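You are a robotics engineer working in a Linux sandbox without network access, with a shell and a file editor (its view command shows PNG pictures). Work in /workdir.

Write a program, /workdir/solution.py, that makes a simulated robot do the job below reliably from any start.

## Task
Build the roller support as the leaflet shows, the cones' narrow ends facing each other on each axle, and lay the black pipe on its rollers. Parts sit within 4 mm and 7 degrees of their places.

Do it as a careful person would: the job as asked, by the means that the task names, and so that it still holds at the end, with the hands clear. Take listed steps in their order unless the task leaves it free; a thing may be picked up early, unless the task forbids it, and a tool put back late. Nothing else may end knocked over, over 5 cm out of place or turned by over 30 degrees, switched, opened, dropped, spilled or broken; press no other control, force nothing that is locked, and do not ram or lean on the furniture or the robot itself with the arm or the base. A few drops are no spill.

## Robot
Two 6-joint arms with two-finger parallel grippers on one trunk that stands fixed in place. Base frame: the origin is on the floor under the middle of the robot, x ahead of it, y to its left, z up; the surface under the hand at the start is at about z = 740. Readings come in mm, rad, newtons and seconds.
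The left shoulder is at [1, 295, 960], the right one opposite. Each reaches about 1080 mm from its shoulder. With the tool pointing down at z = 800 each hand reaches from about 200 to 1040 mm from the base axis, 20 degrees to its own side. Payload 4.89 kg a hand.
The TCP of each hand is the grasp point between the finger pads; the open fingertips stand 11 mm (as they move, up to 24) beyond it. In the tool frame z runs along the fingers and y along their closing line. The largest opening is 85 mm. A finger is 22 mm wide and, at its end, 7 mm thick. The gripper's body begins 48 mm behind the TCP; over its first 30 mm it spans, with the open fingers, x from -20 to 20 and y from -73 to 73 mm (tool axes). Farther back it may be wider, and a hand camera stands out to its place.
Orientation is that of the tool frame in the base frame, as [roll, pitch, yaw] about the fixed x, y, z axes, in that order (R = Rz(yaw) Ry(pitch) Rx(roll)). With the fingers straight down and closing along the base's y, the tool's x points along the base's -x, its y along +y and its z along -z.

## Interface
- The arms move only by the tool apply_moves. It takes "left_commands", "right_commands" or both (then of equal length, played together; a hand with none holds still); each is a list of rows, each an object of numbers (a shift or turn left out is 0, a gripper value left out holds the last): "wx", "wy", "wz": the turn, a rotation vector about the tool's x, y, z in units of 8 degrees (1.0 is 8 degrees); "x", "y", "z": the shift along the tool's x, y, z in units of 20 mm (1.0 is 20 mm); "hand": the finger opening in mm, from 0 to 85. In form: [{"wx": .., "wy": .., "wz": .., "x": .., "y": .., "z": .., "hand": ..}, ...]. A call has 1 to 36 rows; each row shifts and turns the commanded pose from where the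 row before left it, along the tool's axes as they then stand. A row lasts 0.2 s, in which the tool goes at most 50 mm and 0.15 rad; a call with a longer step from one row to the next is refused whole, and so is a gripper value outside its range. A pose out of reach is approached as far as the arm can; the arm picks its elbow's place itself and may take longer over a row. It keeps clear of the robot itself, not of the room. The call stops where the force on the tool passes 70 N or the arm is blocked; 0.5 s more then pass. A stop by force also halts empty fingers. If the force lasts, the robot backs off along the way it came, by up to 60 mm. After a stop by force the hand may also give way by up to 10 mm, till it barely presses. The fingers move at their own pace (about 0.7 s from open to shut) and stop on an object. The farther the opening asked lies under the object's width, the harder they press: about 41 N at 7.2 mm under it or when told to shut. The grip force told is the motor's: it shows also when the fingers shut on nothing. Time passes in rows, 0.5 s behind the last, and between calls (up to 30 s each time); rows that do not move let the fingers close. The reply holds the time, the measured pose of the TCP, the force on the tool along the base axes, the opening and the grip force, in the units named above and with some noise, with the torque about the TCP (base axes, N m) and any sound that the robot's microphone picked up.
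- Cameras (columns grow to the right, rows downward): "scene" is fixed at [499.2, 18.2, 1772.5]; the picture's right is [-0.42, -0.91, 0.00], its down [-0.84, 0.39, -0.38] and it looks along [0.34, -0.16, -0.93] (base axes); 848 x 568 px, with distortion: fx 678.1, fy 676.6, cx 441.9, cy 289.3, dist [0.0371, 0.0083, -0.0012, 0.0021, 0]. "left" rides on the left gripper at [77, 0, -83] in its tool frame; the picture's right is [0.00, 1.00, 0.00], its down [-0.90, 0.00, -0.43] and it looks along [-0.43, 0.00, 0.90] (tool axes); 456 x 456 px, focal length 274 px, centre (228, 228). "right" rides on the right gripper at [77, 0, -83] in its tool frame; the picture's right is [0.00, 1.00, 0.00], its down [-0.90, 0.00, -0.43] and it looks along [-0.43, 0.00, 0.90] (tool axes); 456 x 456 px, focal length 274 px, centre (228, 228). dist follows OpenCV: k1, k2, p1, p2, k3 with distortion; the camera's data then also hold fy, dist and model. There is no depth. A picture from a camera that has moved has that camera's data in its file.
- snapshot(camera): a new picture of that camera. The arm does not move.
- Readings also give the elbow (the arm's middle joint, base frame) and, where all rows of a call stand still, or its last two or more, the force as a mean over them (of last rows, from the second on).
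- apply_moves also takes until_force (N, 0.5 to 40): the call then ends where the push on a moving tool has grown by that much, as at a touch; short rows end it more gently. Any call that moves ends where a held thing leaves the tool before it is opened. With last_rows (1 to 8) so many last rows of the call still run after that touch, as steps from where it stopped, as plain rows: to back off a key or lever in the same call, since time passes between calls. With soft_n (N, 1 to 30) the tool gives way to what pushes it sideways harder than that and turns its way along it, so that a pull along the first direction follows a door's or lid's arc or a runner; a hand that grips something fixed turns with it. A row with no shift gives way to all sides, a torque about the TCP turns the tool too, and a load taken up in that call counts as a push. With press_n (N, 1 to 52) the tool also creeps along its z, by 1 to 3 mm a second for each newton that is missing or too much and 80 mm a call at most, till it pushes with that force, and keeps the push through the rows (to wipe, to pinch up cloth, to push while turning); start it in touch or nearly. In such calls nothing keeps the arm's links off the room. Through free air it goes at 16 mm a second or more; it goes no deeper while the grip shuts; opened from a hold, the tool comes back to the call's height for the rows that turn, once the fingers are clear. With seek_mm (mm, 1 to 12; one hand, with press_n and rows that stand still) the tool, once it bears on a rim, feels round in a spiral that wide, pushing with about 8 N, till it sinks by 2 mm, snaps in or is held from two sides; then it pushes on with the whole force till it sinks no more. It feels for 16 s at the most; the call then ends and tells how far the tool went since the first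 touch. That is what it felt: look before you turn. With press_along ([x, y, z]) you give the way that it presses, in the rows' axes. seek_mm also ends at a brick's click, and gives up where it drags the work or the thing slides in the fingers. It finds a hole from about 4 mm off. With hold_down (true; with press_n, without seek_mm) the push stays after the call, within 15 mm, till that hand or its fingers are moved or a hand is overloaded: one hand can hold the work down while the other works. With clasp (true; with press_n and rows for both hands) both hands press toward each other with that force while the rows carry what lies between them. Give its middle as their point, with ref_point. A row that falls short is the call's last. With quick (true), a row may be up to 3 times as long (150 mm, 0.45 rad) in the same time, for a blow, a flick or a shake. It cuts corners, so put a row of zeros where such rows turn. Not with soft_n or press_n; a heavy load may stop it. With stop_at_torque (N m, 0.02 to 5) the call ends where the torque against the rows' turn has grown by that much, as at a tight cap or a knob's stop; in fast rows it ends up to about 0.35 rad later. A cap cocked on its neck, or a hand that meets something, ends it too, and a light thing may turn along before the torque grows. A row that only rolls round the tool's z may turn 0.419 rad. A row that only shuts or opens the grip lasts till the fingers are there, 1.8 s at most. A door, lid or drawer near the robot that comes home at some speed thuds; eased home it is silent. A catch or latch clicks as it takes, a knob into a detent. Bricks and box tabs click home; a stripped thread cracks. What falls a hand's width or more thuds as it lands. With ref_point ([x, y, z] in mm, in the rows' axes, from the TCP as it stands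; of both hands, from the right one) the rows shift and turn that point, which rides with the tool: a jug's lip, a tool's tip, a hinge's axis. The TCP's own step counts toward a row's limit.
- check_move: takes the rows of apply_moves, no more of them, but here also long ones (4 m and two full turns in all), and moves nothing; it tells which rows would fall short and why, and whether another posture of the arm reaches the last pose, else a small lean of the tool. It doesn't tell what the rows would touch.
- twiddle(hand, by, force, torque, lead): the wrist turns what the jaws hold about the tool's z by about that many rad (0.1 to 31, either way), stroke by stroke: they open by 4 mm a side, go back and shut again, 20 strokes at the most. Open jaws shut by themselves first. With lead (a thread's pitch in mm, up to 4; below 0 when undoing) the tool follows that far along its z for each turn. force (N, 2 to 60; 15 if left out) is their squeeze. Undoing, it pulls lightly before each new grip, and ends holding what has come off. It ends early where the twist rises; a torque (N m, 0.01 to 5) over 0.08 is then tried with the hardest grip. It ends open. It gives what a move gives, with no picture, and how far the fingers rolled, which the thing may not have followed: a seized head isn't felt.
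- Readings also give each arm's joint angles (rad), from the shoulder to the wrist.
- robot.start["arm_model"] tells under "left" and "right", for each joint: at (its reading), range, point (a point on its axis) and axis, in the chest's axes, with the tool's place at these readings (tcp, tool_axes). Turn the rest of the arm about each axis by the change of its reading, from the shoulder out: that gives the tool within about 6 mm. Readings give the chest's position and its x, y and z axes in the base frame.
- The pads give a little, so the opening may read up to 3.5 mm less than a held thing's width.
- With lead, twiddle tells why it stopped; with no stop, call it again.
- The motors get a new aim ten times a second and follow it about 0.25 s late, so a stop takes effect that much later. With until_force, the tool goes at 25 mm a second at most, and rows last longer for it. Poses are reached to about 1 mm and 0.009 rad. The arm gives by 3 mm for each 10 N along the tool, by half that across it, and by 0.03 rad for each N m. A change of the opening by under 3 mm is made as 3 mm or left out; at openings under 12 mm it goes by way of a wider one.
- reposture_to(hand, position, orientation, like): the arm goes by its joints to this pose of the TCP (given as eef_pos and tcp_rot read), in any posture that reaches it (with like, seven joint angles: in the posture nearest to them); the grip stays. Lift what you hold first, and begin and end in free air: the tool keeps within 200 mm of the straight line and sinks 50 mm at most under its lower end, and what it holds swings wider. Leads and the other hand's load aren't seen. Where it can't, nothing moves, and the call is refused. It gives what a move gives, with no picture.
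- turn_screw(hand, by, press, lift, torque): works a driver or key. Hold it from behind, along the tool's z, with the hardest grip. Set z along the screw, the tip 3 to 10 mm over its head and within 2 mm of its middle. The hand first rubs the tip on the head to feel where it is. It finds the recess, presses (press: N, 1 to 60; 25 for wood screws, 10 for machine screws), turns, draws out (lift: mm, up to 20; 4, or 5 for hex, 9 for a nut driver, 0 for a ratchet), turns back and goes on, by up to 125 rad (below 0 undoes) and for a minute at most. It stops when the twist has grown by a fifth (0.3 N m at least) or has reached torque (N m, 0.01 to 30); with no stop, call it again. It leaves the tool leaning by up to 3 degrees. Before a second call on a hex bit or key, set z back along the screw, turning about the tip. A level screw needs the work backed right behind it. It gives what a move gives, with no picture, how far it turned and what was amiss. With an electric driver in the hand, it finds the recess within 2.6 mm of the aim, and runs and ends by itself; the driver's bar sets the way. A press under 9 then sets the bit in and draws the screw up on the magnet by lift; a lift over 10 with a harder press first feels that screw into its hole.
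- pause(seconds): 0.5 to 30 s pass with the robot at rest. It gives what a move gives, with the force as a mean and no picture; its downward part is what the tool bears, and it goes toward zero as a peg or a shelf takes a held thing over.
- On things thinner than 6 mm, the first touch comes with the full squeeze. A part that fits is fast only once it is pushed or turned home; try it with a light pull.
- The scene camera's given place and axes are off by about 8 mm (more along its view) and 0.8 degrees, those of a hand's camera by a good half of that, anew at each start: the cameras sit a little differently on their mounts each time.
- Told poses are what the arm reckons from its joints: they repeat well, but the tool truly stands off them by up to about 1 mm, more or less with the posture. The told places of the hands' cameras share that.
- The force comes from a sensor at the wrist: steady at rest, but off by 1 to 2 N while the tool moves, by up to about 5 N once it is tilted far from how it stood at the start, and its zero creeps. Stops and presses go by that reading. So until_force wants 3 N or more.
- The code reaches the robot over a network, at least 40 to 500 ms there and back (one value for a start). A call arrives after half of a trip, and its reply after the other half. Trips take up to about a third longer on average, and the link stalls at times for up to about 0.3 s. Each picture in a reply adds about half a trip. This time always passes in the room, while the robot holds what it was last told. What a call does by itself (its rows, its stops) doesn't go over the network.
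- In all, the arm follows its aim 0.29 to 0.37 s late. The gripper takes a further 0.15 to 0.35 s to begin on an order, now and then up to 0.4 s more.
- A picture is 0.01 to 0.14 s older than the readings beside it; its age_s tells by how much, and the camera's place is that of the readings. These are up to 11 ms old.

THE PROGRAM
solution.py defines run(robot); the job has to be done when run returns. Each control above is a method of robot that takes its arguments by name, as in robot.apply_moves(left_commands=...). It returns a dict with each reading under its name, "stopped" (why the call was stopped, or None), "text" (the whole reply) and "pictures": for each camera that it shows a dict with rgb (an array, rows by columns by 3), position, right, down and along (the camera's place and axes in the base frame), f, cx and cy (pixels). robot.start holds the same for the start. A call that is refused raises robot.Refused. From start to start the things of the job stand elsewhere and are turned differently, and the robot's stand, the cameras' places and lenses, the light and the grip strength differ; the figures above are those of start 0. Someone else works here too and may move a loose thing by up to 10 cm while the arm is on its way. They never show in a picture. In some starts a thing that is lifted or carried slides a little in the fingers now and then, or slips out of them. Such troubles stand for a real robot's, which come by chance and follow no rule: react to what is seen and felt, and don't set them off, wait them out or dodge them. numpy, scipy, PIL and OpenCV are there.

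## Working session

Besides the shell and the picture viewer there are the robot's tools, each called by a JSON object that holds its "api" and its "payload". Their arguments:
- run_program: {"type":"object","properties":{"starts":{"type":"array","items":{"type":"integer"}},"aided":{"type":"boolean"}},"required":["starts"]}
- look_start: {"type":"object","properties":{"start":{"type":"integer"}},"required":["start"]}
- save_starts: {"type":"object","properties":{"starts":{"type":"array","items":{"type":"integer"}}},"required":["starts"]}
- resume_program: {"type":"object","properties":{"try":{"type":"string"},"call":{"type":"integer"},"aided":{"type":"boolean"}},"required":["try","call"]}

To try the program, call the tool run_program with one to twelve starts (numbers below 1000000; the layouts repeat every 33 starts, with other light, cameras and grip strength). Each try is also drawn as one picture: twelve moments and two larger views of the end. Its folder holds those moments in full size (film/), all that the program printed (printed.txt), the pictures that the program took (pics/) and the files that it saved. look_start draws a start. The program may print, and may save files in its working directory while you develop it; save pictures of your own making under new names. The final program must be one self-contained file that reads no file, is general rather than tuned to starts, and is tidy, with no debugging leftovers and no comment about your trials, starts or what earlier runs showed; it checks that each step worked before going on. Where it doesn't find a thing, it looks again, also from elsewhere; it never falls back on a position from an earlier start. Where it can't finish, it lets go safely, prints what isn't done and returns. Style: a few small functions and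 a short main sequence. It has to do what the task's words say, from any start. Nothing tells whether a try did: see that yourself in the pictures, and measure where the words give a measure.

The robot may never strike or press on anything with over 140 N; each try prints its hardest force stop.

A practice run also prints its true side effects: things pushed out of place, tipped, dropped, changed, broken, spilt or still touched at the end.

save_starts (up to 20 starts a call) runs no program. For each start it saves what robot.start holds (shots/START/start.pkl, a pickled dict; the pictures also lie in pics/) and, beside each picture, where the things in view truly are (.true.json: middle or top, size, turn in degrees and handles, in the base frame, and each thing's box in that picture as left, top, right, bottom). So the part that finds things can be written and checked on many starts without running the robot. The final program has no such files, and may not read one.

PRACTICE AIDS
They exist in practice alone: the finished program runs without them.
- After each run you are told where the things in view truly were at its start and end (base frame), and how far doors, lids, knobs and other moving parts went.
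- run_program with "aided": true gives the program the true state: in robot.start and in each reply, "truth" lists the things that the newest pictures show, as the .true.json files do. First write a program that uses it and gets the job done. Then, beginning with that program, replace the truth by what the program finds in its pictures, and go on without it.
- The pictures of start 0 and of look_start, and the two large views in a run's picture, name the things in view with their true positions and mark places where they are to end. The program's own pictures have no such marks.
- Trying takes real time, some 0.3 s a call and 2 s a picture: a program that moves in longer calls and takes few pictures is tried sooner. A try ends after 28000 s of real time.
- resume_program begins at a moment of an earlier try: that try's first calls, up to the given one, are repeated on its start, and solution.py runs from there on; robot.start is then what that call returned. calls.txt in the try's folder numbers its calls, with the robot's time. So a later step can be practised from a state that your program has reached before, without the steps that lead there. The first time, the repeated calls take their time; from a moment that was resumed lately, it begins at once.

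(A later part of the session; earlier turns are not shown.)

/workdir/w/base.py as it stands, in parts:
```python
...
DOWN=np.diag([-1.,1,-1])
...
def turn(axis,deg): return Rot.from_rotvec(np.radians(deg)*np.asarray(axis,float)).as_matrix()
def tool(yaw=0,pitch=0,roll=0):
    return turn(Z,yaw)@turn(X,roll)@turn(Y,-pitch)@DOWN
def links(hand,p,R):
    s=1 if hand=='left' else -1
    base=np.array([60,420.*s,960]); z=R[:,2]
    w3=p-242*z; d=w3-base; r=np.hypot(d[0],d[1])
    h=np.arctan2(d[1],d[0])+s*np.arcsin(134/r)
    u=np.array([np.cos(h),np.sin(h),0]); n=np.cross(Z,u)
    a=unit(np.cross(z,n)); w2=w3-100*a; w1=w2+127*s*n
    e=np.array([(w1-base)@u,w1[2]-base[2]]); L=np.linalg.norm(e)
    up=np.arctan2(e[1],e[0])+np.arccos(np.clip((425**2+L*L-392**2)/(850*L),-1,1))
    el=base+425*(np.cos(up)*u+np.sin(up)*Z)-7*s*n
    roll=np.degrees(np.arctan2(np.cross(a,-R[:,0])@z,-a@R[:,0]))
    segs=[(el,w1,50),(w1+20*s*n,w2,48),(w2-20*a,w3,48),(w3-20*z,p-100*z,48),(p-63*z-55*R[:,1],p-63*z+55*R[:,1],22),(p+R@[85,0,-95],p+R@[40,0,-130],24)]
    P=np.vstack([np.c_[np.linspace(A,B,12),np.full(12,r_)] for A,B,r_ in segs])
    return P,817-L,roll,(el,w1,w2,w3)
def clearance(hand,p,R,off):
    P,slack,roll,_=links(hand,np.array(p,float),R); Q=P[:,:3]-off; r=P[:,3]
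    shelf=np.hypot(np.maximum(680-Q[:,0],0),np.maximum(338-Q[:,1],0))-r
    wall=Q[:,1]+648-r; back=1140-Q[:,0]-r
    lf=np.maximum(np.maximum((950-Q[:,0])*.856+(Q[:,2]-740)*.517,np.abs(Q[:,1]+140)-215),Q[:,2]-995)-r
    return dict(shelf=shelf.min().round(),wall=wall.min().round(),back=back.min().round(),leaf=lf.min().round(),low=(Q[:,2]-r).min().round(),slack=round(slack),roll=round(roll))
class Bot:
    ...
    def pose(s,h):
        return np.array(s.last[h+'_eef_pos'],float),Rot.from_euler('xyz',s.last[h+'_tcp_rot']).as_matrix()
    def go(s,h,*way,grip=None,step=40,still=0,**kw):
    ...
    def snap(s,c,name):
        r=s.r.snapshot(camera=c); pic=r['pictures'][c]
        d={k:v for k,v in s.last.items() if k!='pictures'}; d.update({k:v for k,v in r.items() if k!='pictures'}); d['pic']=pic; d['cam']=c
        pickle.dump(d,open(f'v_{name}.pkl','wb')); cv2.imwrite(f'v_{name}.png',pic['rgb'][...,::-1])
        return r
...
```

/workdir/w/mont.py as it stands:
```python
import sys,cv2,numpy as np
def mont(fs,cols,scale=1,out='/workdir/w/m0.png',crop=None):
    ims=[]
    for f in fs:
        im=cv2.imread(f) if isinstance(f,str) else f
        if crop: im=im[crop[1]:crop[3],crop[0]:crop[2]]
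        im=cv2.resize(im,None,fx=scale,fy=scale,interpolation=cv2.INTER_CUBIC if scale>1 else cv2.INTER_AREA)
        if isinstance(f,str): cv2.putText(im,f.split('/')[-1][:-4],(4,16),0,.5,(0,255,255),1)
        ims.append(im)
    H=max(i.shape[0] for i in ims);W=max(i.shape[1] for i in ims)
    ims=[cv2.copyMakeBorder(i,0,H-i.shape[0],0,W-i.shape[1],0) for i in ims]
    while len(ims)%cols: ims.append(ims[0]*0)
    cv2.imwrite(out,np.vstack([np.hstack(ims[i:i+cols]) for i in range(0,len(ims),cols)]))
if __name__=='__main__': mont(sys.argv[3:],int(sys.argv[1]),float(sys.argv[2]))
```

View /workdir/w/m0.png

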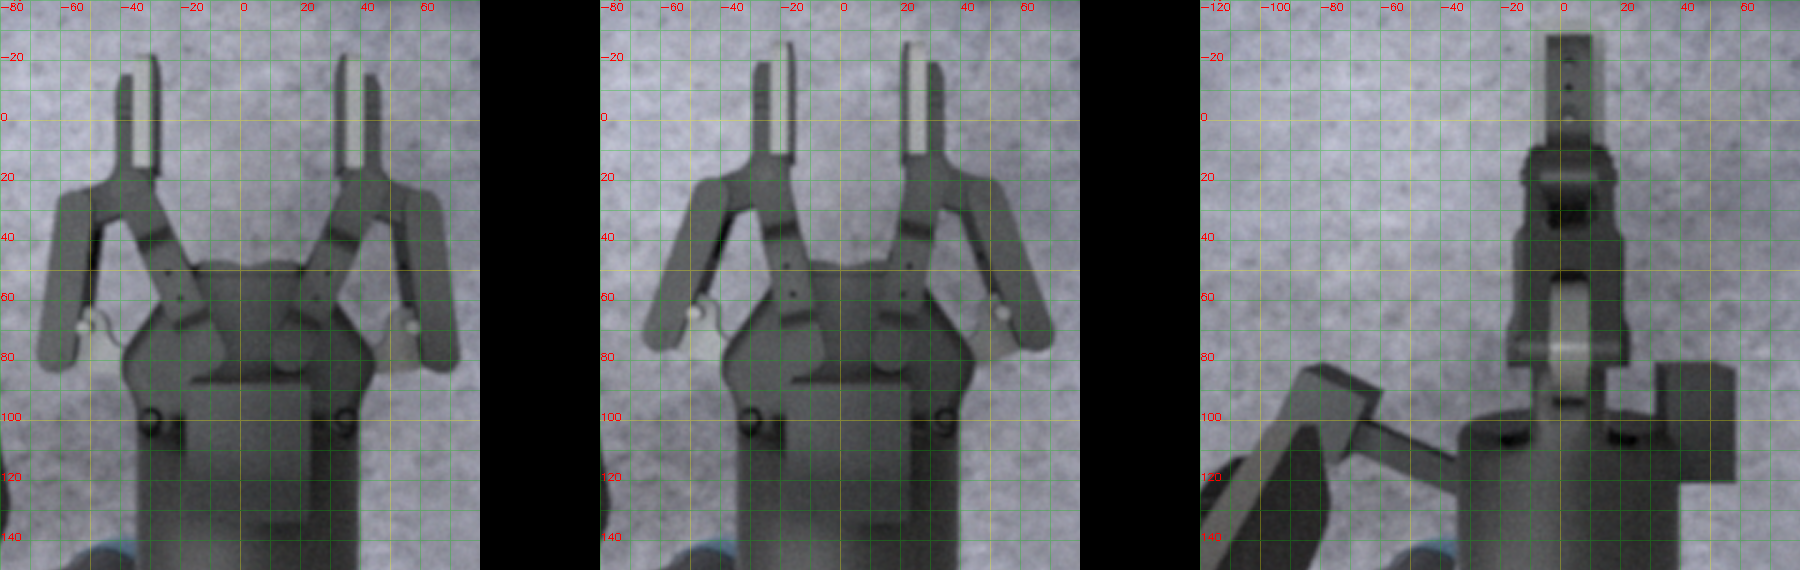

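View /workdir/w/m1.png

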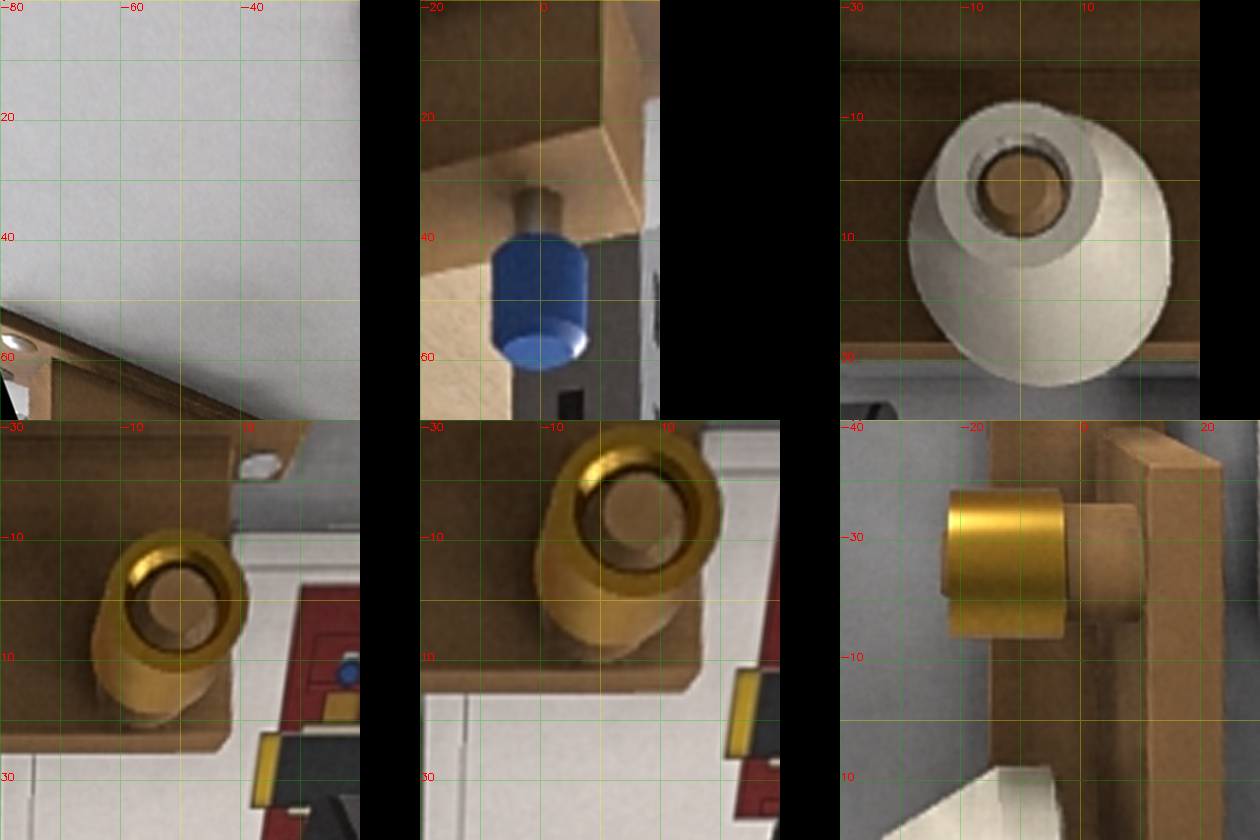

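```bash
cd /workdir/w; sed -i 's/np.maximum(680-Q\[:,0\],0),np.maximum(338-Q\[:,1\],0)/np.maximum(696-Q[:,0],0),np.maximum(355-Q[:,1],0)/; s/(el,w1,50),(w1+20\*s\*n,w2,48),(w2-20\*a,w3,48),(w3-20\*z,p-100\*z,48)/(el,w1,44),(w1+20*s*n,w2,44),(w2-20*a,w3,44),(w3-20*z,p-100*z,42)/; s/np.linspace(A,B,12),np.full(12,r_)/np.linspace(A,B,30),np.full(30,r_)/' base.py; cat > g.py <<'EOF'
from base import *
def gpts(w):
    P=[]
    for b in np.arange(-24,80,2.):
        L=np.interp(b,[-24,-18,-17,14,19,70,80],[w/2+7,w/2+7,w/2+12,w/2+12,w/2+30,68,66]);hx=np.interp(b,[8,10,35,37],[11,15,15,20])
        for x in np.linspace(-hx,hx,7):
            for y in np.linspace(w/2,L,6): P+= [(x,y,-b),(x,-y,-b)]
    return np.array(P)
def pegclear(p,R,w):
    P=gpts(w)@R.T+p
    d=np.hypot(P[:,1]-185,P[:,2]-795)
    peg=np.hypot(np.maximum(d-6.5,0),np.maximum(865-P[:,0],0)).min()
    col=np.hypot(np.maximum(d-9.5,0),np.maximum(897-P[:,0],0)).min()
    board=np.hypot(np.maximum(P[:,2]-806,0),np.maximum(909-P[:,0],0)).min()
    return min(peg,col,board)
if __name__=='__main__':
  for off in [(0,0,0),(0,-100,0),(50,-50,0),(0,50,0)]:
    print('off',off,'shelf/peg/slack')
    for pitch in (0,15,30,45,55,60,65,70):
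        s=f'{pitch:3d} '
        for roll in (0,10,20,25,30,35,40,50):
            R=tool(0,pitch,roll);p=np.array([884,247,794.])-R[:,2]*15
            c=clearance('left',p+off,R,off)
            s+=f" r{roll}:{c['shelf']:4.0f}/{pegclear(p,R,33):2.0f}/{c['slack']:3d}"
        print(s)
EOF
python3 g.py
```

```text
off (0, 0, 0) shelf/peg/slack
  0  r0: -44/14/ 80 r10: -44/13/ 70 r20:  -8/ 7/ 59 r25:  10/ 2/ 53 r30:  24/ 0/ 46 r35:  38/ 0/ 40 r40:  50/ 0/ 33 r50:  72/ 0/ 18
 15  r0: -44/12/146 r10: -44/12/136 r20: -12/ 8/124 r25:   6/ 3/118 r30:  24/ 0/112 r35:  41/ 0/106 r40:  57/ 0/100 r50:  81/ 0/ 87
 30  r0: -25/11/200 r10: -33/11/190 r20: -19/ 7/178 r25:  -3/ 3/172 r30:  13/ 0/166 r35:  28/ 0/159 r40:  43/ 0/152 r50:  69/ 0/138
 45  r0:  12/11/234 r10:   4/11/225 r20:  -0/ 6/214 r25:   3/ 3/207 r30:   9/ 0/200 r35:  18/ 0/193 r40:  27/ 0/185 r50:  46/ 1/168
 55  r0:  27/11/242 r10:  20/11/235 r20:  14/ 7/224 r25:  13/ 4/219 r30:  13/ 1/212 r35:  16/ 1/205 r40:  20/ 2/197 r50:  31/ 9/180
 60  r0:  31/12/242 r10:  26/12/235 r20:  19/ 8/226 r25:  17/ 5/220 r30:  16/ 4/214 r35:  16/ 4/208 r40:  18/ 5/201 r50:  24/12/185
 65  r0:  31/12/239 r10:  29/12/233 r20:  23/ 9/225 r25:  20/ 7/220 r30:  18/ 6/214 r35:  17/ 7/209 r40:  16/ 8/202 r50:  18/12/188
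 70  r0:  31/13/233 r10:  30/13/228 r20:  25/10/221 r25:  23/ 9/217 r30:  20/ 9/212 r35:  18/10/207 r40:  16/12/202 r50:  14/13/191
off (0, -100, 0) shelf/peg/slack
  0  r0: -44/14/ 54 r10: -44/13/ 39 r20: -31/ 7/ 22 r25: -16/ 2/ 14 r30:  -2/ 0/  5 r35:  11/ 0/ -3 r40:  23/ 0/-12 r50:  44/ 0/-31
 15  r0: -44/12/117 r10: -44/12/103 r20: -20/ 8/ 87 r25:  -4/ 3/ 79 r30:  10/ 0/ 71 r35:  23/ 0/ 63 r40:  36/ 0/ 55 r50:  57/ 0/ 39
 30  r0: -44/11/169 r10: -44/11/155 r20: -27/ 7/140 r25: -10/ 3/133 r30:   6/ 0/125 r35:  22/ 0/118 r40:  36/ 0/110 r50:  62/ 0/ 95
 45  r0: -11/11/201 r10: -17/11/189 r20: -21/ 6/176 r25: -15/ 3/169 r30:  -5/ 0/161 r35:   6/ 0/153 r40:  18/ 0/145 r50:  40/ 1/127
 55  r0:   4/11/209 r10:  -1/11/199 r20:  -7/ 7/187 r25:  -7/ 4/180 r30:  -5/ 1/173 r35:   1/ 1/165 r40:   8/ 2/157 r50:  23/ 9/139
 60  r0:   8/12/209 r10:   3/12/199 r20:  -2/ 8/188 r25:  -4/ 5/182 r30:  -4/ 4/175 r35:  -1/ 4/168 r40:   3/ 5/160 r50:  14/12/143
 65  r0:  10/12/205 r10:   6/12/197 r20:   2/ 9/187 r25:  -1/ 7/181 r30:  -3/ 6/175 r35:  -3/ 7/169 r40:  -1/ 8/162 r50:   5/12/147
 70  r0:  10/13/198 r10:   7/13/192 r20:   3/10/183 r25:   1/ 9/179 r30:  -2/ 9/174 r35:  -3/10/168 r40:  -4/12/162 r50:  -2/13/150
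off (50, -50, 0) shelf/peg/slack
  0  r0: -44/14/ 20 r10: -44/13/  8 r20: -16/ 7/ -5 r25:   0/ 2/-12 r30:  14/ 0/-19 r35:  28/ 0/-27 r40:  40/ 0/-34 r50:  62/ 0/-50
 15  r0: -44/12/ 85 r10: -44/12/ 73 r20: -15/ 8/ 60 r25:   3/ 3/ 53 r30:  21/ 0/ 46 r35:  37/ 0/ 40 r40:  50/ 0/ 33 r50:  73/ 0/ 20
 30  r0: -35/11/137 r10: -42/11/126 r20: -22/ 7/114 r25:  -6/ 3/107 r30:  10/ 0/100 r35:  26/ 0/ 93 r40:  40/ 0/ 87 r50:  66/ 0/ 72
 45  r0:   2/11/171 r10:  -4/11/161 r20:  -9/ 6/149 r25:  -5/ 3/143 r30:   3/ 0/136 r35:  13/ 0/128 r40:  23/ 0/121 r50:  44/ 1/103
 55  r0:  16/11/180 r10:  11/11/171 r20:   5/ 7/161 r25:   4/ 4/154 r30:   6/ 1/148 r35:  10/ 1/141 r40:  15/ 2/133 r50:  28/ 9/116
 60  r0:  21/12/180 r10:  16/12/172 r20:  11/ 8/162 r25:   8/ 5/157 r30:   8/ 4/151 r35:   9/ 4/144 r40:  12/ 5/137 r50:  20/12/121
 65  r0:  23/12/177 r10:  19/12/170 r20:  14/ 9/162 r25:  11/ 7/156 r30:  10/ 6/151 r35:   9/ 7/145 r40:   9/ 8/139 r50:  12/12/125
 70  r0:  23/13/171 r10:  20/13/165 r20:  16/10/158 r25:  13/ 9/154 r30:  11/ 9/149 r35:   9/10/144 r40:   8/12/139 r50:   7/13/127
off (0, 50, 0) shelf/peg/slack
  0  r0: -44/14/ 89 r10: -42/13/ 82 r20:  -4/ 7/ 73 r25:  15/ 2/ 68 r30:  33/ 0/ 63 r35:  50/ 0/ 57 r40:  64/ 0/ 52 r50:  86/ 0/ 40
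 15  r0: -44/12/156 r10: -44/12/148 r20:  -7/ 8/139 r25:  11/ 3/134 r30:  28/ 0/129 r35:  45/ 0/123 r40:  61/ 0/118 r50:  89/ 0/107
 30  r0: -15/11/210 r10: -23/11/202 r20: -11/ 7/193 r25:   3/ 3/187 r30:  18/ 0/182 r35:  33/ 0/176 r40:  47/ 0/169 r50:  72/ 0/155
 45  r0:  22/11/245 r10:  15/11/238 r20:  11/ 6/228 r25:  13/ 3/222 r30:  18/ 0/216 r35:  25/ 0/209 r40:  34/ 0/202 r50:  51/ 1/184
 55  r0:  31/11/254 r10:  32/11/248 r20:  25/ 7/239 r25:  24/ 4/233 r30:  24/ 1/227 r35:  26/ 1/221 r40:  29/ 2/213 r50:  37/ 9/197
 60  r0:  31/12/254 r10:  37/12/248 r20:  31/ 8/240 r25:  28/ 5/235 r30:  27/ 4/229 r35:  27/ 4/223 r40:  27/ 5/217 r50:  31/12/202
 65  r0:  31/12/251 r10:  38/12/246 r20:  35/ 9/239 r25:  32/ 7/234 r30:  29/ 6/229 r35:  28/ 7/224 r40:  27/ 8/218 r50:  27/12/205
 70  r0:  31/13/245 r10:  36/13/241 r20:  37/10/234 r25:  34/ 9/231 r30:  32/ 9/227 r35:  29/10/222 r40:  27/12/217 r50:  24/13/206
```

```bash
cd /workdir; cat > w/e3.py <<'EOF'
def run(robot):
    b=Bot(robot)
    def T(name):
        return [t for t in robot.snapshot(camera='scene')['truth'] if t['name']==name]
    b.go('left',((400,250,1000),DOWN))
    t=T('roller chair')[0]; print(t)
    yaw=t['yaw']+90; ex=turn(Z,yaw)@X; w=np.array(t['centre'])+78*ex; w[2]=801
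    R=tool(yaw-90)
    b.go('right',(w+70*Z,R),grip=30,still=2); b.snap('right','ch0')
    b.go('right',(w,R),still=1); b.go('right',(None,None),grip=0,still=2)
    b.go('right',(w+90*Z,R),step=20,still=3); b.snap('right','ch1'); b.snap('scene','ch1s')
    w=np.array([784,-70,801.]); R=tool(-90)
    b.go('right',(w+90*Z,R),still=3); b.snap('right','ch2')
    b.go('right',(w+15*Z,R),step=20); b.go('right',(w-5*Z,R),until_force=10)
    b.go('right',(None,None),grip=30,still=2); b.go('right',(w+90*Z,R))
    t=T('roller chair')[0]; print(t)
    yaw=t['yaw']+90; ex=turn(Z,yaw)@X; ey=np.cross(Z,ex); O=np.array(t['centre'])+74*ex; O[2]=795
    def part(h,name,c,L,D,pitch,roll,side,s_end,flip=False,depth=12,dx=0):
        R=tool(0,pitch,roll); g=np.array(c,float)+dx*X-depth*R[:,2]; loc=R.T@(np.array(c)-g)
        b.go(h,((g[0]-60,g[1]*.5,900),R),(g-50*R[:,2],R),grip=D+6,still=1); b.snap(h,name+'a')
        b.go(h,(g,R),step=20,still=1); b.go(h,(None,None),grip=0,still=1); b.snap(h,name+'b')
        b.go(h,(g-(L+8)*X,R),step=10); b.go(h,(g-(L+8)*X+70*Z,R))
        A=O+side*50*ey
        Q=tool(yaw+(180 if flip else 0),pitch); at=lambda s:A-s*ex-Q@loc
        if flip: b.go(h,(at(121)+70*Z,tool(90)))
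        b.go(h,(at(100)+60*Z,Q),still=1); b.snap(h,name+'c')
        b.go(h,(at(126+L/2)+30*Z,Q),(at(126+L/2),Q),still=2); b.snap(h,name+'d')
        b.go(h,(at(s_end+5),Q),until_force=8); b.go(h,(at(s_end-2),Q),until_force=3.5,step=2)
        b.go(h,(None,None),grip=D+8,still=1); p,_=b.pose(h); b.go(h,(p-60*Q[:,2],Q)); b.snap(h,name+'e')
        if flip: b.go(h,(None,tool(90)),(None,DOWN))
    def park(h): b.go(h,((600,-100 if h=='right' else 50,930),DOWN),((400,-400 if h=='right' else 250,1000),DOWN))
    part('right','s1',(887.5,-323,794),18,24,0,0,-1,9,dx=-4); park('right')
    part('left','s2',(887.5,43,794),18,24,10,0,1,9,dx=-6)
    part('left','c1',(881,105,794),30,50,10,8,-1,33,dx=6)
    part('left','c2',(881,185,794),30,50,10,20,1,33,dx=6); park('left')
    part('right','c3',(881,-385,794),30,50,0,0,1,63,True,dx=8)
    part('right','c4',(881,-465,794),30,50,0,-12,-1,63,True,dx=8)
    part('right','s3',(887.5,-527,794),18,24,0,-25,-1,87,dx=-4,depth=16); park('right')
    part('left','s4',(887.5,247,794),18,24,10,30,1,87,dx=-4,depth=17); park('left')
    t=T('front cheek')[0]; print(t)
    ky=t['yaw']+90; kx=turn(Z,ky)@X; k=np.array(t['centre'])+14*kx; k[2]=797
    R=tool(ky-90 if np.cos(np.radians(ky-90-30))>0 else ky+90); sgn=np.sign(R[:,1]@kx)
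    b.go('right',((650,-50,930),R),(k+60*Z,R),grip=30,still=1); b.snap('right','k0')
    t=T('front cheek')[0]; print(t); k=np.array(t['centre'])+14*kx; k[2]=797
    b.go('right',(k+60*Z,R),(k,R),step=20,still=1); b.go('right',(None,None),grip=0,still=2); b.snap('right','k1')
    b.go('right',(k+90*Z,R),step=20)
    t=T('roller chair')[0]; print(t)
    yaw=t['yaw']+90; ex=turn(Z,yaw)@X; ey=np.cross(Z,ex); O=np.array(t['centre'])+74*ex; O[2]=795
    Q=tool(yaw-90*sgn); at=lambda s:O-s*ex+(797+8.5-795)*Z
    b.go('right',(at(135)+80*Z,DOWN),(at(135)+80*Z,Q),(at(135)+30*Z,Q),still=1); b.snap('right','k2')
    b.go('right',(at(131),Q),step=10,still=2); b.snap('right','k3')
    b.go('right',(at(103),Q),until_force=8); b.go('right',(at(97),Q),until_force=3.5,step=2)
    b.go('right',(None,None),grip=20,still=2); p,_=b.pose('right'); b.go('right',(p+90*Z,Q)); b.snap('right','k4')
    b.go('right',(None,DOWN))
    for i,(c,side) in enumerate([((690,250,791),-1),((750,250,791),1)]):
        R=tool(45,18); g=np.array(c)-14*R[:,2]; loc=R.T@(np.array(c)-41*Z-g)
        b.go('right',(g+60*Z,R),grip=26,still=1); b.snap('right',f'p{i}a')
        b.go('right',(g,R),step=20,still=1); b.go('right',(None,None),grip=0,still=1)
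        b.go('right',(g+40*Z,R),(g+90*Z,R),step=15)
        t=T('roller chair')[0]; print(t)
        yaw=t['yaw']+90; ex=turn(Z,yaw)@X; ey=np.cross(Z,ex); O=np.array(t['centre'])+74*ex; O[2]=795
        Q=tool(yaw,18); H=O-109*ex+side*50*ey; at=lambda z:H+z*Z-Q@loc
        b.go('right',(at(50),Q),(at(14),Q),still=1); b.snap('right',f'p{i}b')
        b.go('right',(at(-20),Q),until_force=5,step=3); b.snap('right',f'p{i}c')
        b.go('right',(None,None),grip=26,still=2); p,_=b.pose('right'); b.go('right',(p+90*Z,Q)); b.snap('right',f'p{i}d')
    g=np.array([716,-410,778.]); R=tool(0)
    b.go('right',(g+110*Z,R),grip=70,still=1); b.snap('right','pi0')
    b.go('right',(g,R),step=20); b.go('right',(None,None),grip=0,still=2)
    b.go('right',(g+130*Z,R),step=20,still=3)
    b.go('right',(None,tool(0))); b.snap('right','pi1')
    b.go('right',(g+3*Z,R),step=20); b.go('right',(None,None),grip=70,still=2); b.go('right',(g+110*Z,R))
EOF
python3 - <<'EOF'
s=open('/workdir/w/e3.py').read()
i=s.index("    g=np.array([716,-410,778.])")
s=s[:i]+'''    g=np.array([716,-410,778.]); R=tool(90)
    b.go('right',(g+110*Z,R),grip=70,still=1); b.snap('right','pi0')
    b.go('right',(g,R),step=20); b.go('right',(None,None),grip=0,still=2)
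    b.go('right',(g+130*Z,R),step=20,still=3); b.snap('right','pi1')
    Q=tool(90+yaw); e=O-48*ex
    b.go('right',(e+110*Z,Q),(e+65*Z,Q),still=2); b.snap('right','pi2')
    b.go('right',(e+40*Z,Q),until_force=5,step=3)
    b.go('right',(None,None),grip=62,still=2); b.go('right',(e+150*Z,Q)); b.snap('right','pi3')
    park('right'); print([(t['name'],t['centre'],t['yaw'],t['tilt']) for t in robot.snapshot(camera='scene')['truth']])
'''
open('/workdir/w/e3.py','w').write(s)
EOF
cat w/base.py w/e3.py > solution.py
```

```text
(no output)
```

{"api": "run_program", "payload": {"starts": [0], "aided": true}}

```text
start 0: the program ran to its end; ended at 329 s after 212 calls; force stops 0; side effects: none; picture: runs/007_start0/film.png
truly, at the start (base frame, mm): roller chair middle [796.0, -180.0, 774.0], turned -68.0 degrees; spacer sleeve middle [888.0, 247.0, 794.0], turned -90.0 degrees; cone roller middle [881.0, 185.0, 794.0], turned -90.0 degrees; cone roller middle [881.0, 105.0, 794.0], turned -90.0 degrees; spacer sleeve middle [888.0, 43.0, 794.0], turned -90.0 degrees; linch pin middle [690.0, 250.0, 774.0], turned -90.0 degrees; spacer sleeve middle [888.0, -323.0, 794.0], turned -90.0 degrees; cone roller middle [881.0, -385.0, 794.0], turned -90.0 degrees; cone roller middle [881.0, -465.0, 794.0], turned -90.0 degrees; spacer sleeve middle [888.0, -527.0, 794.0], turned -90.0 degrees; linch pin middle [750.0, 250.0, 774.0], turned -90.0 degrees; front cheek middle [755.0, 119.0, 769.0], turned 126.0 degrees; heating pipe middle [716.0, -410.0, 770.0], turned -180.0 degrees
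truly, at the end (base frame, mm): roller chair middle [819.0, -171.0, 774.0], turned -68.0 degrees; spacer sleeve middle [790.0, -129.0, 794.0], turned -68.0 degrees; cone roller middle [821.0, -117.0, 794.0], turned -68.0 degrees; cone roller middle [835.0, -78.0, 769.0], turned 150.0 degrees; spacer sleeve middle [858.0, -102.0, 794.0], turned -68.0 degrees; linch pin middle [806.0, -230.0, 802.0], turned -113.0 degrees; spacer sleeve middle [898.0, -194.0, 794.0], turned -68.0 degrees; cone roller middle [732.0, -45.0, 755.0], turned 19.0 degrees; cone roller middle [803.0, -164.0, 765.0], turned 78.0 degrees; spacer sleeve middle [827.0, -222.0, 794.0], turned -68.0 degrees; linch pin middle [767.0, -137.0, 802.0], turned -113.0 degrees; front cheek middle [765.0, -193.0, 779.0], turned -68.0 degrees; heating pipe middle [846.0, -163.0, 834.0], turned 155.0 degrees
at [ 764.3 -138.9  835.8] err [0.49 0.47 6.49] [-0.13  0.27 -0.2 ] F [-1.0, -0.8, 1.8] T [0.03, -0.05, 0.02] w 15.2 41.0 []
right 3 t 303.4 at [ 764.3 -138.9  835.8] err [0. 0. 0.] [0.1  0.04 0.03] F [-0.7, -0.5, 1.2] T [0.02, -0.04, 0.01] w 25.9 0.1 []
right 3 t 305.0 at [ 763.5 -139.9  925.8] err [-0.8 -1.   0. ] [ 0.18 -0.35  0.16] F [-0.2, -0.6, 0.0] T [0.04, -0.05, 0.01] w 25.9 0.1 []
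right 10 t 307.9 at [ 716.7 -410.   888.1] err [0.7 0.  0.1] [-0.11 -0.02 -0.01] F [-0.3, -0.2, -0.1] T [0.01, -0.02, 0.01] w 70.3 0.1 []
right 6 t 309.9 at [ 715.2 -409.8  778.1] err [-0.8  0.2  0.1] [-0.11 -0.02 -0.01] F [0.4, 0.3, 0.0] T [-0.08, 0.07, 0.0] w 70.3 0.1 []
right 3 t 311.9 at [ 715.2 -409.7  778.3] err [0.  0.1 0.2] [-0.06  0.   -0.06] F [-0.2, -0.3, 0.4] T [-0.19, 0.06, -0.1] w 47.4 40.1 []
right 10 t 314.7 at [ 716.2 -410.2  907.7] err [ 0.2 -0.2 -0.3] [ 0.29  0.03 -0.01] F [0.1, -0.7, -5.1] T [0.07, 0.04, 0.0] w 47.4 40.2 []
right 11 t 317.7 at [ 842.9 -161.6  859.4] err [-0.21 -0.34 -0.6 ] [-0.08  0.19 -0.18] F [-0.3, -0.5, -3.8] T [0.06, -0.03, -0.01] w 47.4 40.4 []
STOP stopped in row 5 (right hand): the force on the tool changed by as much as was asked; the commanded pose now lies on the row's line, as far along as the tool got
right 9 t 319.5 at [ 843.2 -161.5  850.9] err [ 0.09 -0.24 15.9 ] [-0.08  0.19 -0.18] F [-0.3, -1.0, -3.9] T [0.12, 0.02, 0.04] w 47.4 39.8 []
right 3 t 321.3 at [ 843.4 -161.5  851. ] err [0.2 0.  0.1] [-0.04 -0.21  0.4 ] F [-0.4, -1.1, 0.1] T [0.13, -0.06, 0.0] w 62.5 0.1 []
right 3 t 322.7 at [ 842.  -161.7  944.8] err [-1.11 -0.44 -0.2 ] [-0.11 -0.02  0.22] F [-0.7, -0.3, -0.6] T [0.01, -0.07, -0.02] w 62.5 0.1 []
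right 24 t 328.4 at [ 398.5 -397.1  998. ] err [-1.5  2.9 -2. ] [ 0.61 -0.29 -0.49] F [-0.4, -0.7, -0.1] T [0.07, -0.03, 0.01] w 62.5 0.0 []
[('roller chair', [819.0, -171.0, 774.0], -68.0, 0), ('spacer sleeve', [790.0, -129.0, 794.0], -68.0, 90), ('cone roller', [821.0, -117.0, 794.0], -68.0, 90), ('cone roller', [835.0, -78.0, 769.0], 150.0, 118), ('spacer sleeve', [858.0, -102.0, 794.0], -68.0, 90), ('linch pin', [806.0, -230.0, 802.0], -113.0, 174), ('spacer sleeve', [898.0, -194.0, 794.0], -68.0, 90), ('cone roller', [732.0, -45.0, 755.0], 19.0, 0), ('cone roller', [803.0, -164.0, 765.0], 78.0, 0), ('spacer sleeve', [827.0, -222.0, 794.0], -68.0, 90), ('linch pin', [767.0, -137.0, 802.0], -113.0, 174), ('front cheek', [765.0, -193.0, 779.0], -68.0, 0), ('heating pipe', [846.0, -163.0, 834.0], 155.0, 100)]
```

```bash
cd /workdir/runs/007_start0; cut -c1-200 printed.txt | sed -e 's/ \[\]$//' -e 's/  */ /g' -e 's/the force on the tool changed.*/force/' | head -62; python3 ../../w/mont.py 4 0.9 v_ch0.png v_ch1.png v_ch2.png v_s1a.png v_s1b.png v_s1c.png v_s1d.png v_c1b.png v_c1c.png v_c1d.png v_c3b.png v_c3d.png
```

```text
left 7 t 2.1 at [400.4 250. 999.5] err [ 0.4 0. -0.5] [-0.21 -0.17 0.03] F [0.5, 0.0, 0.3] T [-0.01, 0.06, -0.01] w 85.1 0.1
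{'name': 'roller chair', 'centre': [796.0, -180.0, 774.0], 'size': [180.0, 170.0, 69.0], 'yaw': -68.0, 'tilt': 0, 'foot_top_z': [740.0, 809.0]}
right 14 t 5.8 at [ 868.7 -150.7 871.1] err [0.38 0.08 0.1 ] [-0.1 0.24 0.07] F [0.2, -0.8, 0.3] T [0.11, 0.04, 0.05] w 30.3 0.0
right 3 t 7.3 at [ 868.7 -150.8 801. ] err [ 0.38 -0.02 0. ] [ 0.18 -0.46 0.07] F [0.3, 0.1, 0.2] T [-0.01, 0.07, 0.03] w 30.3 0.1
right 3 t 9.2 at [ 868.6 -150.8 801.1] err [-0.1 0. 0.1] [ 0. -0. -0.46] F [-0.2, 0.1, 0.3] T [-0.15, 0.09, 0.04] w 8.1 40.6
STOP stopped in row 8 (right hand): the held thing left the tool; the commanded pose is now the measured one
right 8 t 11.1 at [ 869.4 -151.1 893.2] err [ 1.08 -0.32 2.2 ] [-0.15 -0.1 0.13] F [0.5, -0.5, -0.3] T [0.05, 0.06, 0.02] w 0.0 29.4
right 6 t 13.3 at [784.2 -69.7 890.9] err [ 0.2 0.3 -0.1] [-0.11 -0.02 0.13] F [0.8, -0.8, -0.1] T [0.09, 0.09, 0.0] w 0.0 29.0
right 4 t 15.0 at [783.8 -69.8 816.2] err [-0.2 0.2 0.2] [-0.11 -0.02 0.13] F [0.8, -0.7, 0.4] T [0.08, 0.11, 0.01] w 0.0 29.6
right 1 t 16.6 at [783.8 -69.8 796.1] err [-0.2 0.2 0.1] [ 0.29 -0.21 -0.39] F [0.2, -0.7, 0.6] T [0.1, 0.03, 0.04] w 0.0 29.5
right 3 t 18.6 at [783.7 -69.8 796.1] err [-0.1 0. 0. ] [0. 0. 0.] F [0.3, -0.8, 0.7] T [0.1, 0.04, 0.04] w 30.0 0.1
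right 3 t 20.0 at [783.8 -70.1 890.7] err [-0.2 -0.1 -0.3] [-0.11 0.02 0.07] F [0.0, 0.0, -0.1] T [-0.01, 0.02, -0.02] w 30.0 0.1
{'name': 'roller chair', 'centre': [819.0, -171.0, 774.0], 'size': [180.0, 170.0, 69.0], 'yaw': -68.0, 'tilt': 0, 'foot_top_z': [740.0, 809.0]}
right 18 t 24.5 at [ 883.9 -323.3 855.5] err [ 0.4 -0.3 -0.5] [-0.03 0.29 0.09] F [-0.3, -0.3, -0.2] T [0.04, 0.0, 0.02] w 30.0 0.0
right 4 t 26.2 at [ 883.8 -323. 806.3] err [0.3 0. 0.3] [-0.03 0.29 0.09] F [0.2, -0.6, 0.3] T [0.05, 0.04, 0.04] w 30.0 0.2
right 2 t 27.7 at [ 883.9 -323.2 806.2] err [ 0.1 -0.2 -0.1] [ 0.41 -0.17 -0. ] F [0.1, -0.7, 0.4] T [0.1, 0.05, 0.02] w 23.7 40.4
right 3 t 29.2 at [ 856.8 -322.4 805.5] err [-0.7 0.6 -0.5] [-0.21 -0.17 0.09] F [0.1, 0.1, 0.2] T [-0.01, 0.03, 0.02] w 23.7 40.5
right 2 t 30.4 at [ 857.8 -322.8 876. ] err [0.3 0.2 0. ] [-0.03 0.11 -0.21] F [0.4, -0.1, -0.9] T [0.01, 0.07, -0.02] w 23.7 41.0
right 4 t 32.0 at [ 810.5 -228.6 867.2] err [ 0.59 -0. 0.2 ] [-0.09 -0.16 -0.08] F [0.5, -0.4, -0.7] T [0.06, 0.07, 0.0] w 23.7 40.2
right 5 t 33.8 at [ 777.3 -241.9 806.8] err [-0.16 -0.19 -0.2 ] [-0.11 0.02 -0.14] F [0.7, 0.0, -0.1] T [0.01, 0.11, 0.01] w 23.7 41.3
right 4 t 39.7 at [ 888.8 -196.8 807. ] err [-0.85 -0.42 0. ] [-0.11 0.02 -0.14] F [0.1, -2.7, -0.5] T [-0.02, 0.0, 0.01] w 23.7 41.0
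STOP stopped in row 4 (right hand): force
right 4 t 41.3 at [ 894. -194.7 807.1] err [-2.14 -0.94 0.1 ] [0.08 0.03 0.21] F [-0.4, -1.2, 0.3] T [-0.11, -0.01, -0.03] w 23.7 40.4
right 2 t 42.8 at [ 894. -194.4 807.2] err [0. 0.3 0.1] [0. 0. 0.] F [-0.1, 0.0, 0.2] T [-0.04, -0.01, -0.01] w 32.6 0.0
right 2 t 44.0 at [ 893.8 -194.6 867.8] err [-0.2 -0.2 0.6] [0.08 0.03 0.21] F [-0.1, -0.5, -0.4] T [0.06, 0.0, -0.01] w 32.6 0.1
right 18 t 48.6 at [ 398.8 -397.9 999.5] err [-1.2 2.1 -0.5] [-0.09 0.11 -0.26] F [0.4, 0.2, 0.0] T [-0.04, 0.07, 0.02] w 32.6 0.1
left 16 t 52.6 at [870.5 42.5 854.8] err [-0.23 -0.5 -0.26] [-0.03 0.2 0.2 ] F [-0.5, 0.2, 0.2] T [-0.04, -0.07, 0.01] w 30.0 0.0
left 4 t 54.3 at [879.8 43.1 805.9] err [0.38 0.1 0.08] [-0.02 0.09 -0.32] F [-0.6, 0.4, 0.4] T [-0.04, -0.06, -0.01] w 30.0 0.1
left 2 t 55.8 at [879.8 43. 806. ] err [ 0. -0.1 0.1] [0. 0. 0.] F [-0.4, 0.3, 0.6] T [-0.06, -0.06, -0.02] w 23.7 40.8
left 3 t 57.3 at [853.1 43.3 805.7] err [-0.32 0.3 -0.12] [-0.03 -0.03 0.2 ] F [-0.4, 0.4, 0.1] T [-0.03, -0.01, -0.02] w 23.7 40.8
left 2 t 58.5 at [853.2 42.8 875.4] err [-0.22 -0.2 -0.42] [-0.03 0.09 0.2 ] F [-0.5, 0.4, -0.6] T [-0.07, -0.08, -0.02] w 23.7 40.7
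left 6 t 60.6 at [ 767.5 -137.3 865.9] err [-1.17 0.11 -0.92] [ 0.3 -0.22 -0.27] F [-0.4, 0.7, -0.5] T [-0.08, -0.01, -0.03] w 23.7 40.6
left 5 t 62.5 at [ 736.6 -150.6 806.9] err [ 0.38 -0.08 0.08] [-0.22 0.01 -0.23] F [-0.3, 0.2, -0.3] T [-0.02, -0.03, 0.0] w 23.7 40.5
left 4 t 68.2 at [ 847.1 -105.6 807.1] err [-1.31 -0.41 0.28] [-0.05 -0.11 -0.04] F [0.1, -4.4, -3.1] T [-0.12, 0.01, -0.13] w 23.7 40.4
left 5 t 69.8 at [ 849.7 -104.3 806.6] err [-5.2 -1.73 -0.22] [-0.42 -0.26 -0.22] F [0.0, -7.7, -3.1] T [-0.09, -0.06, -0.12] w 23.7 40.6
left 2 t 72.2 at [ 849.8 -104.4 806.6] err [ 0.1 -0.1 0. ] [0. 0. 0.] F [-0.5, 0.1, -0.2] T [0.0, -0.11, -0.02] w 32.6 0.0
left 2 t 73.3 at [ 838.9 -104.3 865.7] err [-1.24 4. 0.01] [-0. -0.53 0.29] F [-0.6, 0.3, -0.2] T [-0.01, -0.05, -0.04] w 32.6 0.0
left 9 t 76.0 at [877.8 95.5 856. ] err [ 1.57 -1. 1.54] [0.46 0.61 0.19] F [-0.4, 0.9, 0.0] T [-0.11, -0.02, -0.03] w 56.2 0.0
left 4 t 77.7 at [885. 102.5 805.7] err [ 0.08 -0.86 -0. ] [-0.24 -0.18 -0.16] F [-0.2, 0.7, -0.2] T [-0.04, -0.02, -0.02] w 56.2 0.0
left 2 t 80.2 at [885.1 102.9 805.6] err [ 0.1 0.4 -0.1] [0. 0. 0.] F [-0.2, 0.8, -0.4] T [-0.04, 0.0, -0.02] w 48.8 40.5
left 4 t 81.8 at [846.9 103.1 805.7] err [-0.02 -0.26 -0. ] [-0.01 0.1 -0.06] F [-0.1, 0.5, 0.0] T [-0.04, 0.01, -0.02] w 48.8 40.7
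left 2 t 83.0 at [846.9 103. 875.7] err [-0.02 -0.36 -0. ] [-0.01 0.1 -0.06] F [-0.4, 0.4, -0.4] T [-0.04, -0.02, -0.04] w 48.8 40.7
left 10 t 85.2 at [ 826.1 -114.8 868.9] err [ 8.85 110.83 2.08] [ 2.45 0.05 -7.56] F [-0.2, 0.6, -0.5] T [-0.07, -0.03, -0.03] w 48.8 40.7
left 7 t 86.3 at [ 821.2 -124.2 866.3] err [ 41.96 116.79 59.48] [ 2.24 -0.01 -6.62] F [0.1, 0.7, -0.2] T [-0.09, 0.04, 0.0] w 48.8 40.2
left 3 t 87.4 at [ 821.6 -125.8 864.9] err [-53.14 76.61 58.08] [ 2.09 -0.11 -6.65] F [-0.1, 1.0, -0.5] T [-0.15, 0.01, -0.05] w 48.8 40.6
left 56 t 90.1 at [ 822.7 -128.5 859.9] err [-58.53 71.28 53.08] [ 1.85 -0.61 -6.09] F [-0.4, 0.6, -0.3] T [-0.06, -0.04, -0.03] w 48.8 40.9
left 2 t 91.7 at [ 822.9 -128.5 860. ] err [0.2 0. 0.1] [-0.35 0.2 0.06] F [-0.2, 0.6, -0.1] T [-0.08, -0.04, -0.03] w 58.1 0.1
left 2 t 92.8 at [ 817. -129.6 888.5] err [ 3.76 2.8 -30.59] [ 0.71 -0.68 -3.04] F [0.1, 0.1, -0.1] T [0.01, 0.01, -0.01] w 58.1 0.0
left 10 t 95.7 at [876.1 163.8 851.3] err [-0.13 -0.32 -0.08] [-0.09 -0.11 0.14] F [0.0, 0.3, -0.5] T [-0.01, 0.0, -0.03] w 58.1 0.0
left 4 t 97.4 at [885.2 180.9 804.9] err [ 0.28 -0.06 -0.2 ] [ 0.04 0.16 -0.24] F [-0.1, 0.3, -0.5] T [-0.02, 0.02, -0.04] w 58.1 0.1
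left 2 t 99.8 at [885.3 180.9 805.2] err [0.1 0. 0.3] [0. 0. 0.] F [-0.1, 0.4, 0.0] T [-0.02, 0.02, -0.04] w 49.6 40.5
left 4 t 101.5 at [846.5 181.2 804.9] err [-0.42 0.24 -0.2 ] [ 0.04 0.16 -0.24] F [0.3, 1.0, -0.5] T [-0.05, 0.05, -0.05] w 49.6 40.8
left 2 t 102.7 at [846.2 181.3 875. ] err [-0.72 0.34 -0.1 ] [-0.2 -0.17 0.35] F [0.2, 0.5, -0.9] T [0.01, 0.0, -0.06] w 49.6 41.2
left 10 t 105.5 at [ 779.3 -133.2 866.5] err [-0.49 -0.29 -0.32] [ 0.37 -0.07 -0.02] F [0.0, 0.3, -0.3] T [-0.06, 0.02, -0.02] w 49.6 40.3
left 5 t 107.3 at [ 742.3 -147.9 806.6] err [ 0.52 0.37 -0.22] [-0.33 -0.16 -0.09] F [-0.1, 0.5, -0.5] T [-0.06, 0.01, -0.02] w 49.6 40.8
STOP stopped in row 3 (left hand): force
left 3 t 112.0 at [ 823.7 -115.3 806.8] err [-13.58 -5.61 -0.02] [0.18 0.1 0.07] F [-1.1, -0.9, 0.1] T [0.0, -0.04, 0.0] w 49.6 41.0
STOP stopped in row 3 (left hand): force
left 11 t 113.3 at [ 824. -115.4 806.9] err [-19.77 -8.33 0.08] [0.18 0.1 0.07] F [-1.3, -0.5, 0.0] T [-0.01, -0.03, 0.0] w 49.6 40.7
left 2 t 114.9 at [ 823.9 -115.4 806.9] err [-0.1 0. 0. ] [0. 0. 0.] F [-0.5, 0.4, -0.2] T [-0.05, -0.05, -0.05] w 58.5 0.0
left 2 t 116.0 at [ 813.8 -119.4 865.2] err [-0.44 -0.1 -0.79] [0.18 0.1 0.07] F [-0.8, 0.2, -0.1] T [-0.01, -0.11, -0.03] w 58.5 0.0
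left 16 t 120.3 at [401.2 252.1 997.3] err [ 1.2 2.1 -2.7] [-0.21 -0.11 -0.21] F [-0.1, -0.4, -0.3] T [0.03, 0.01, -0.02] w 58.5 0.0
```

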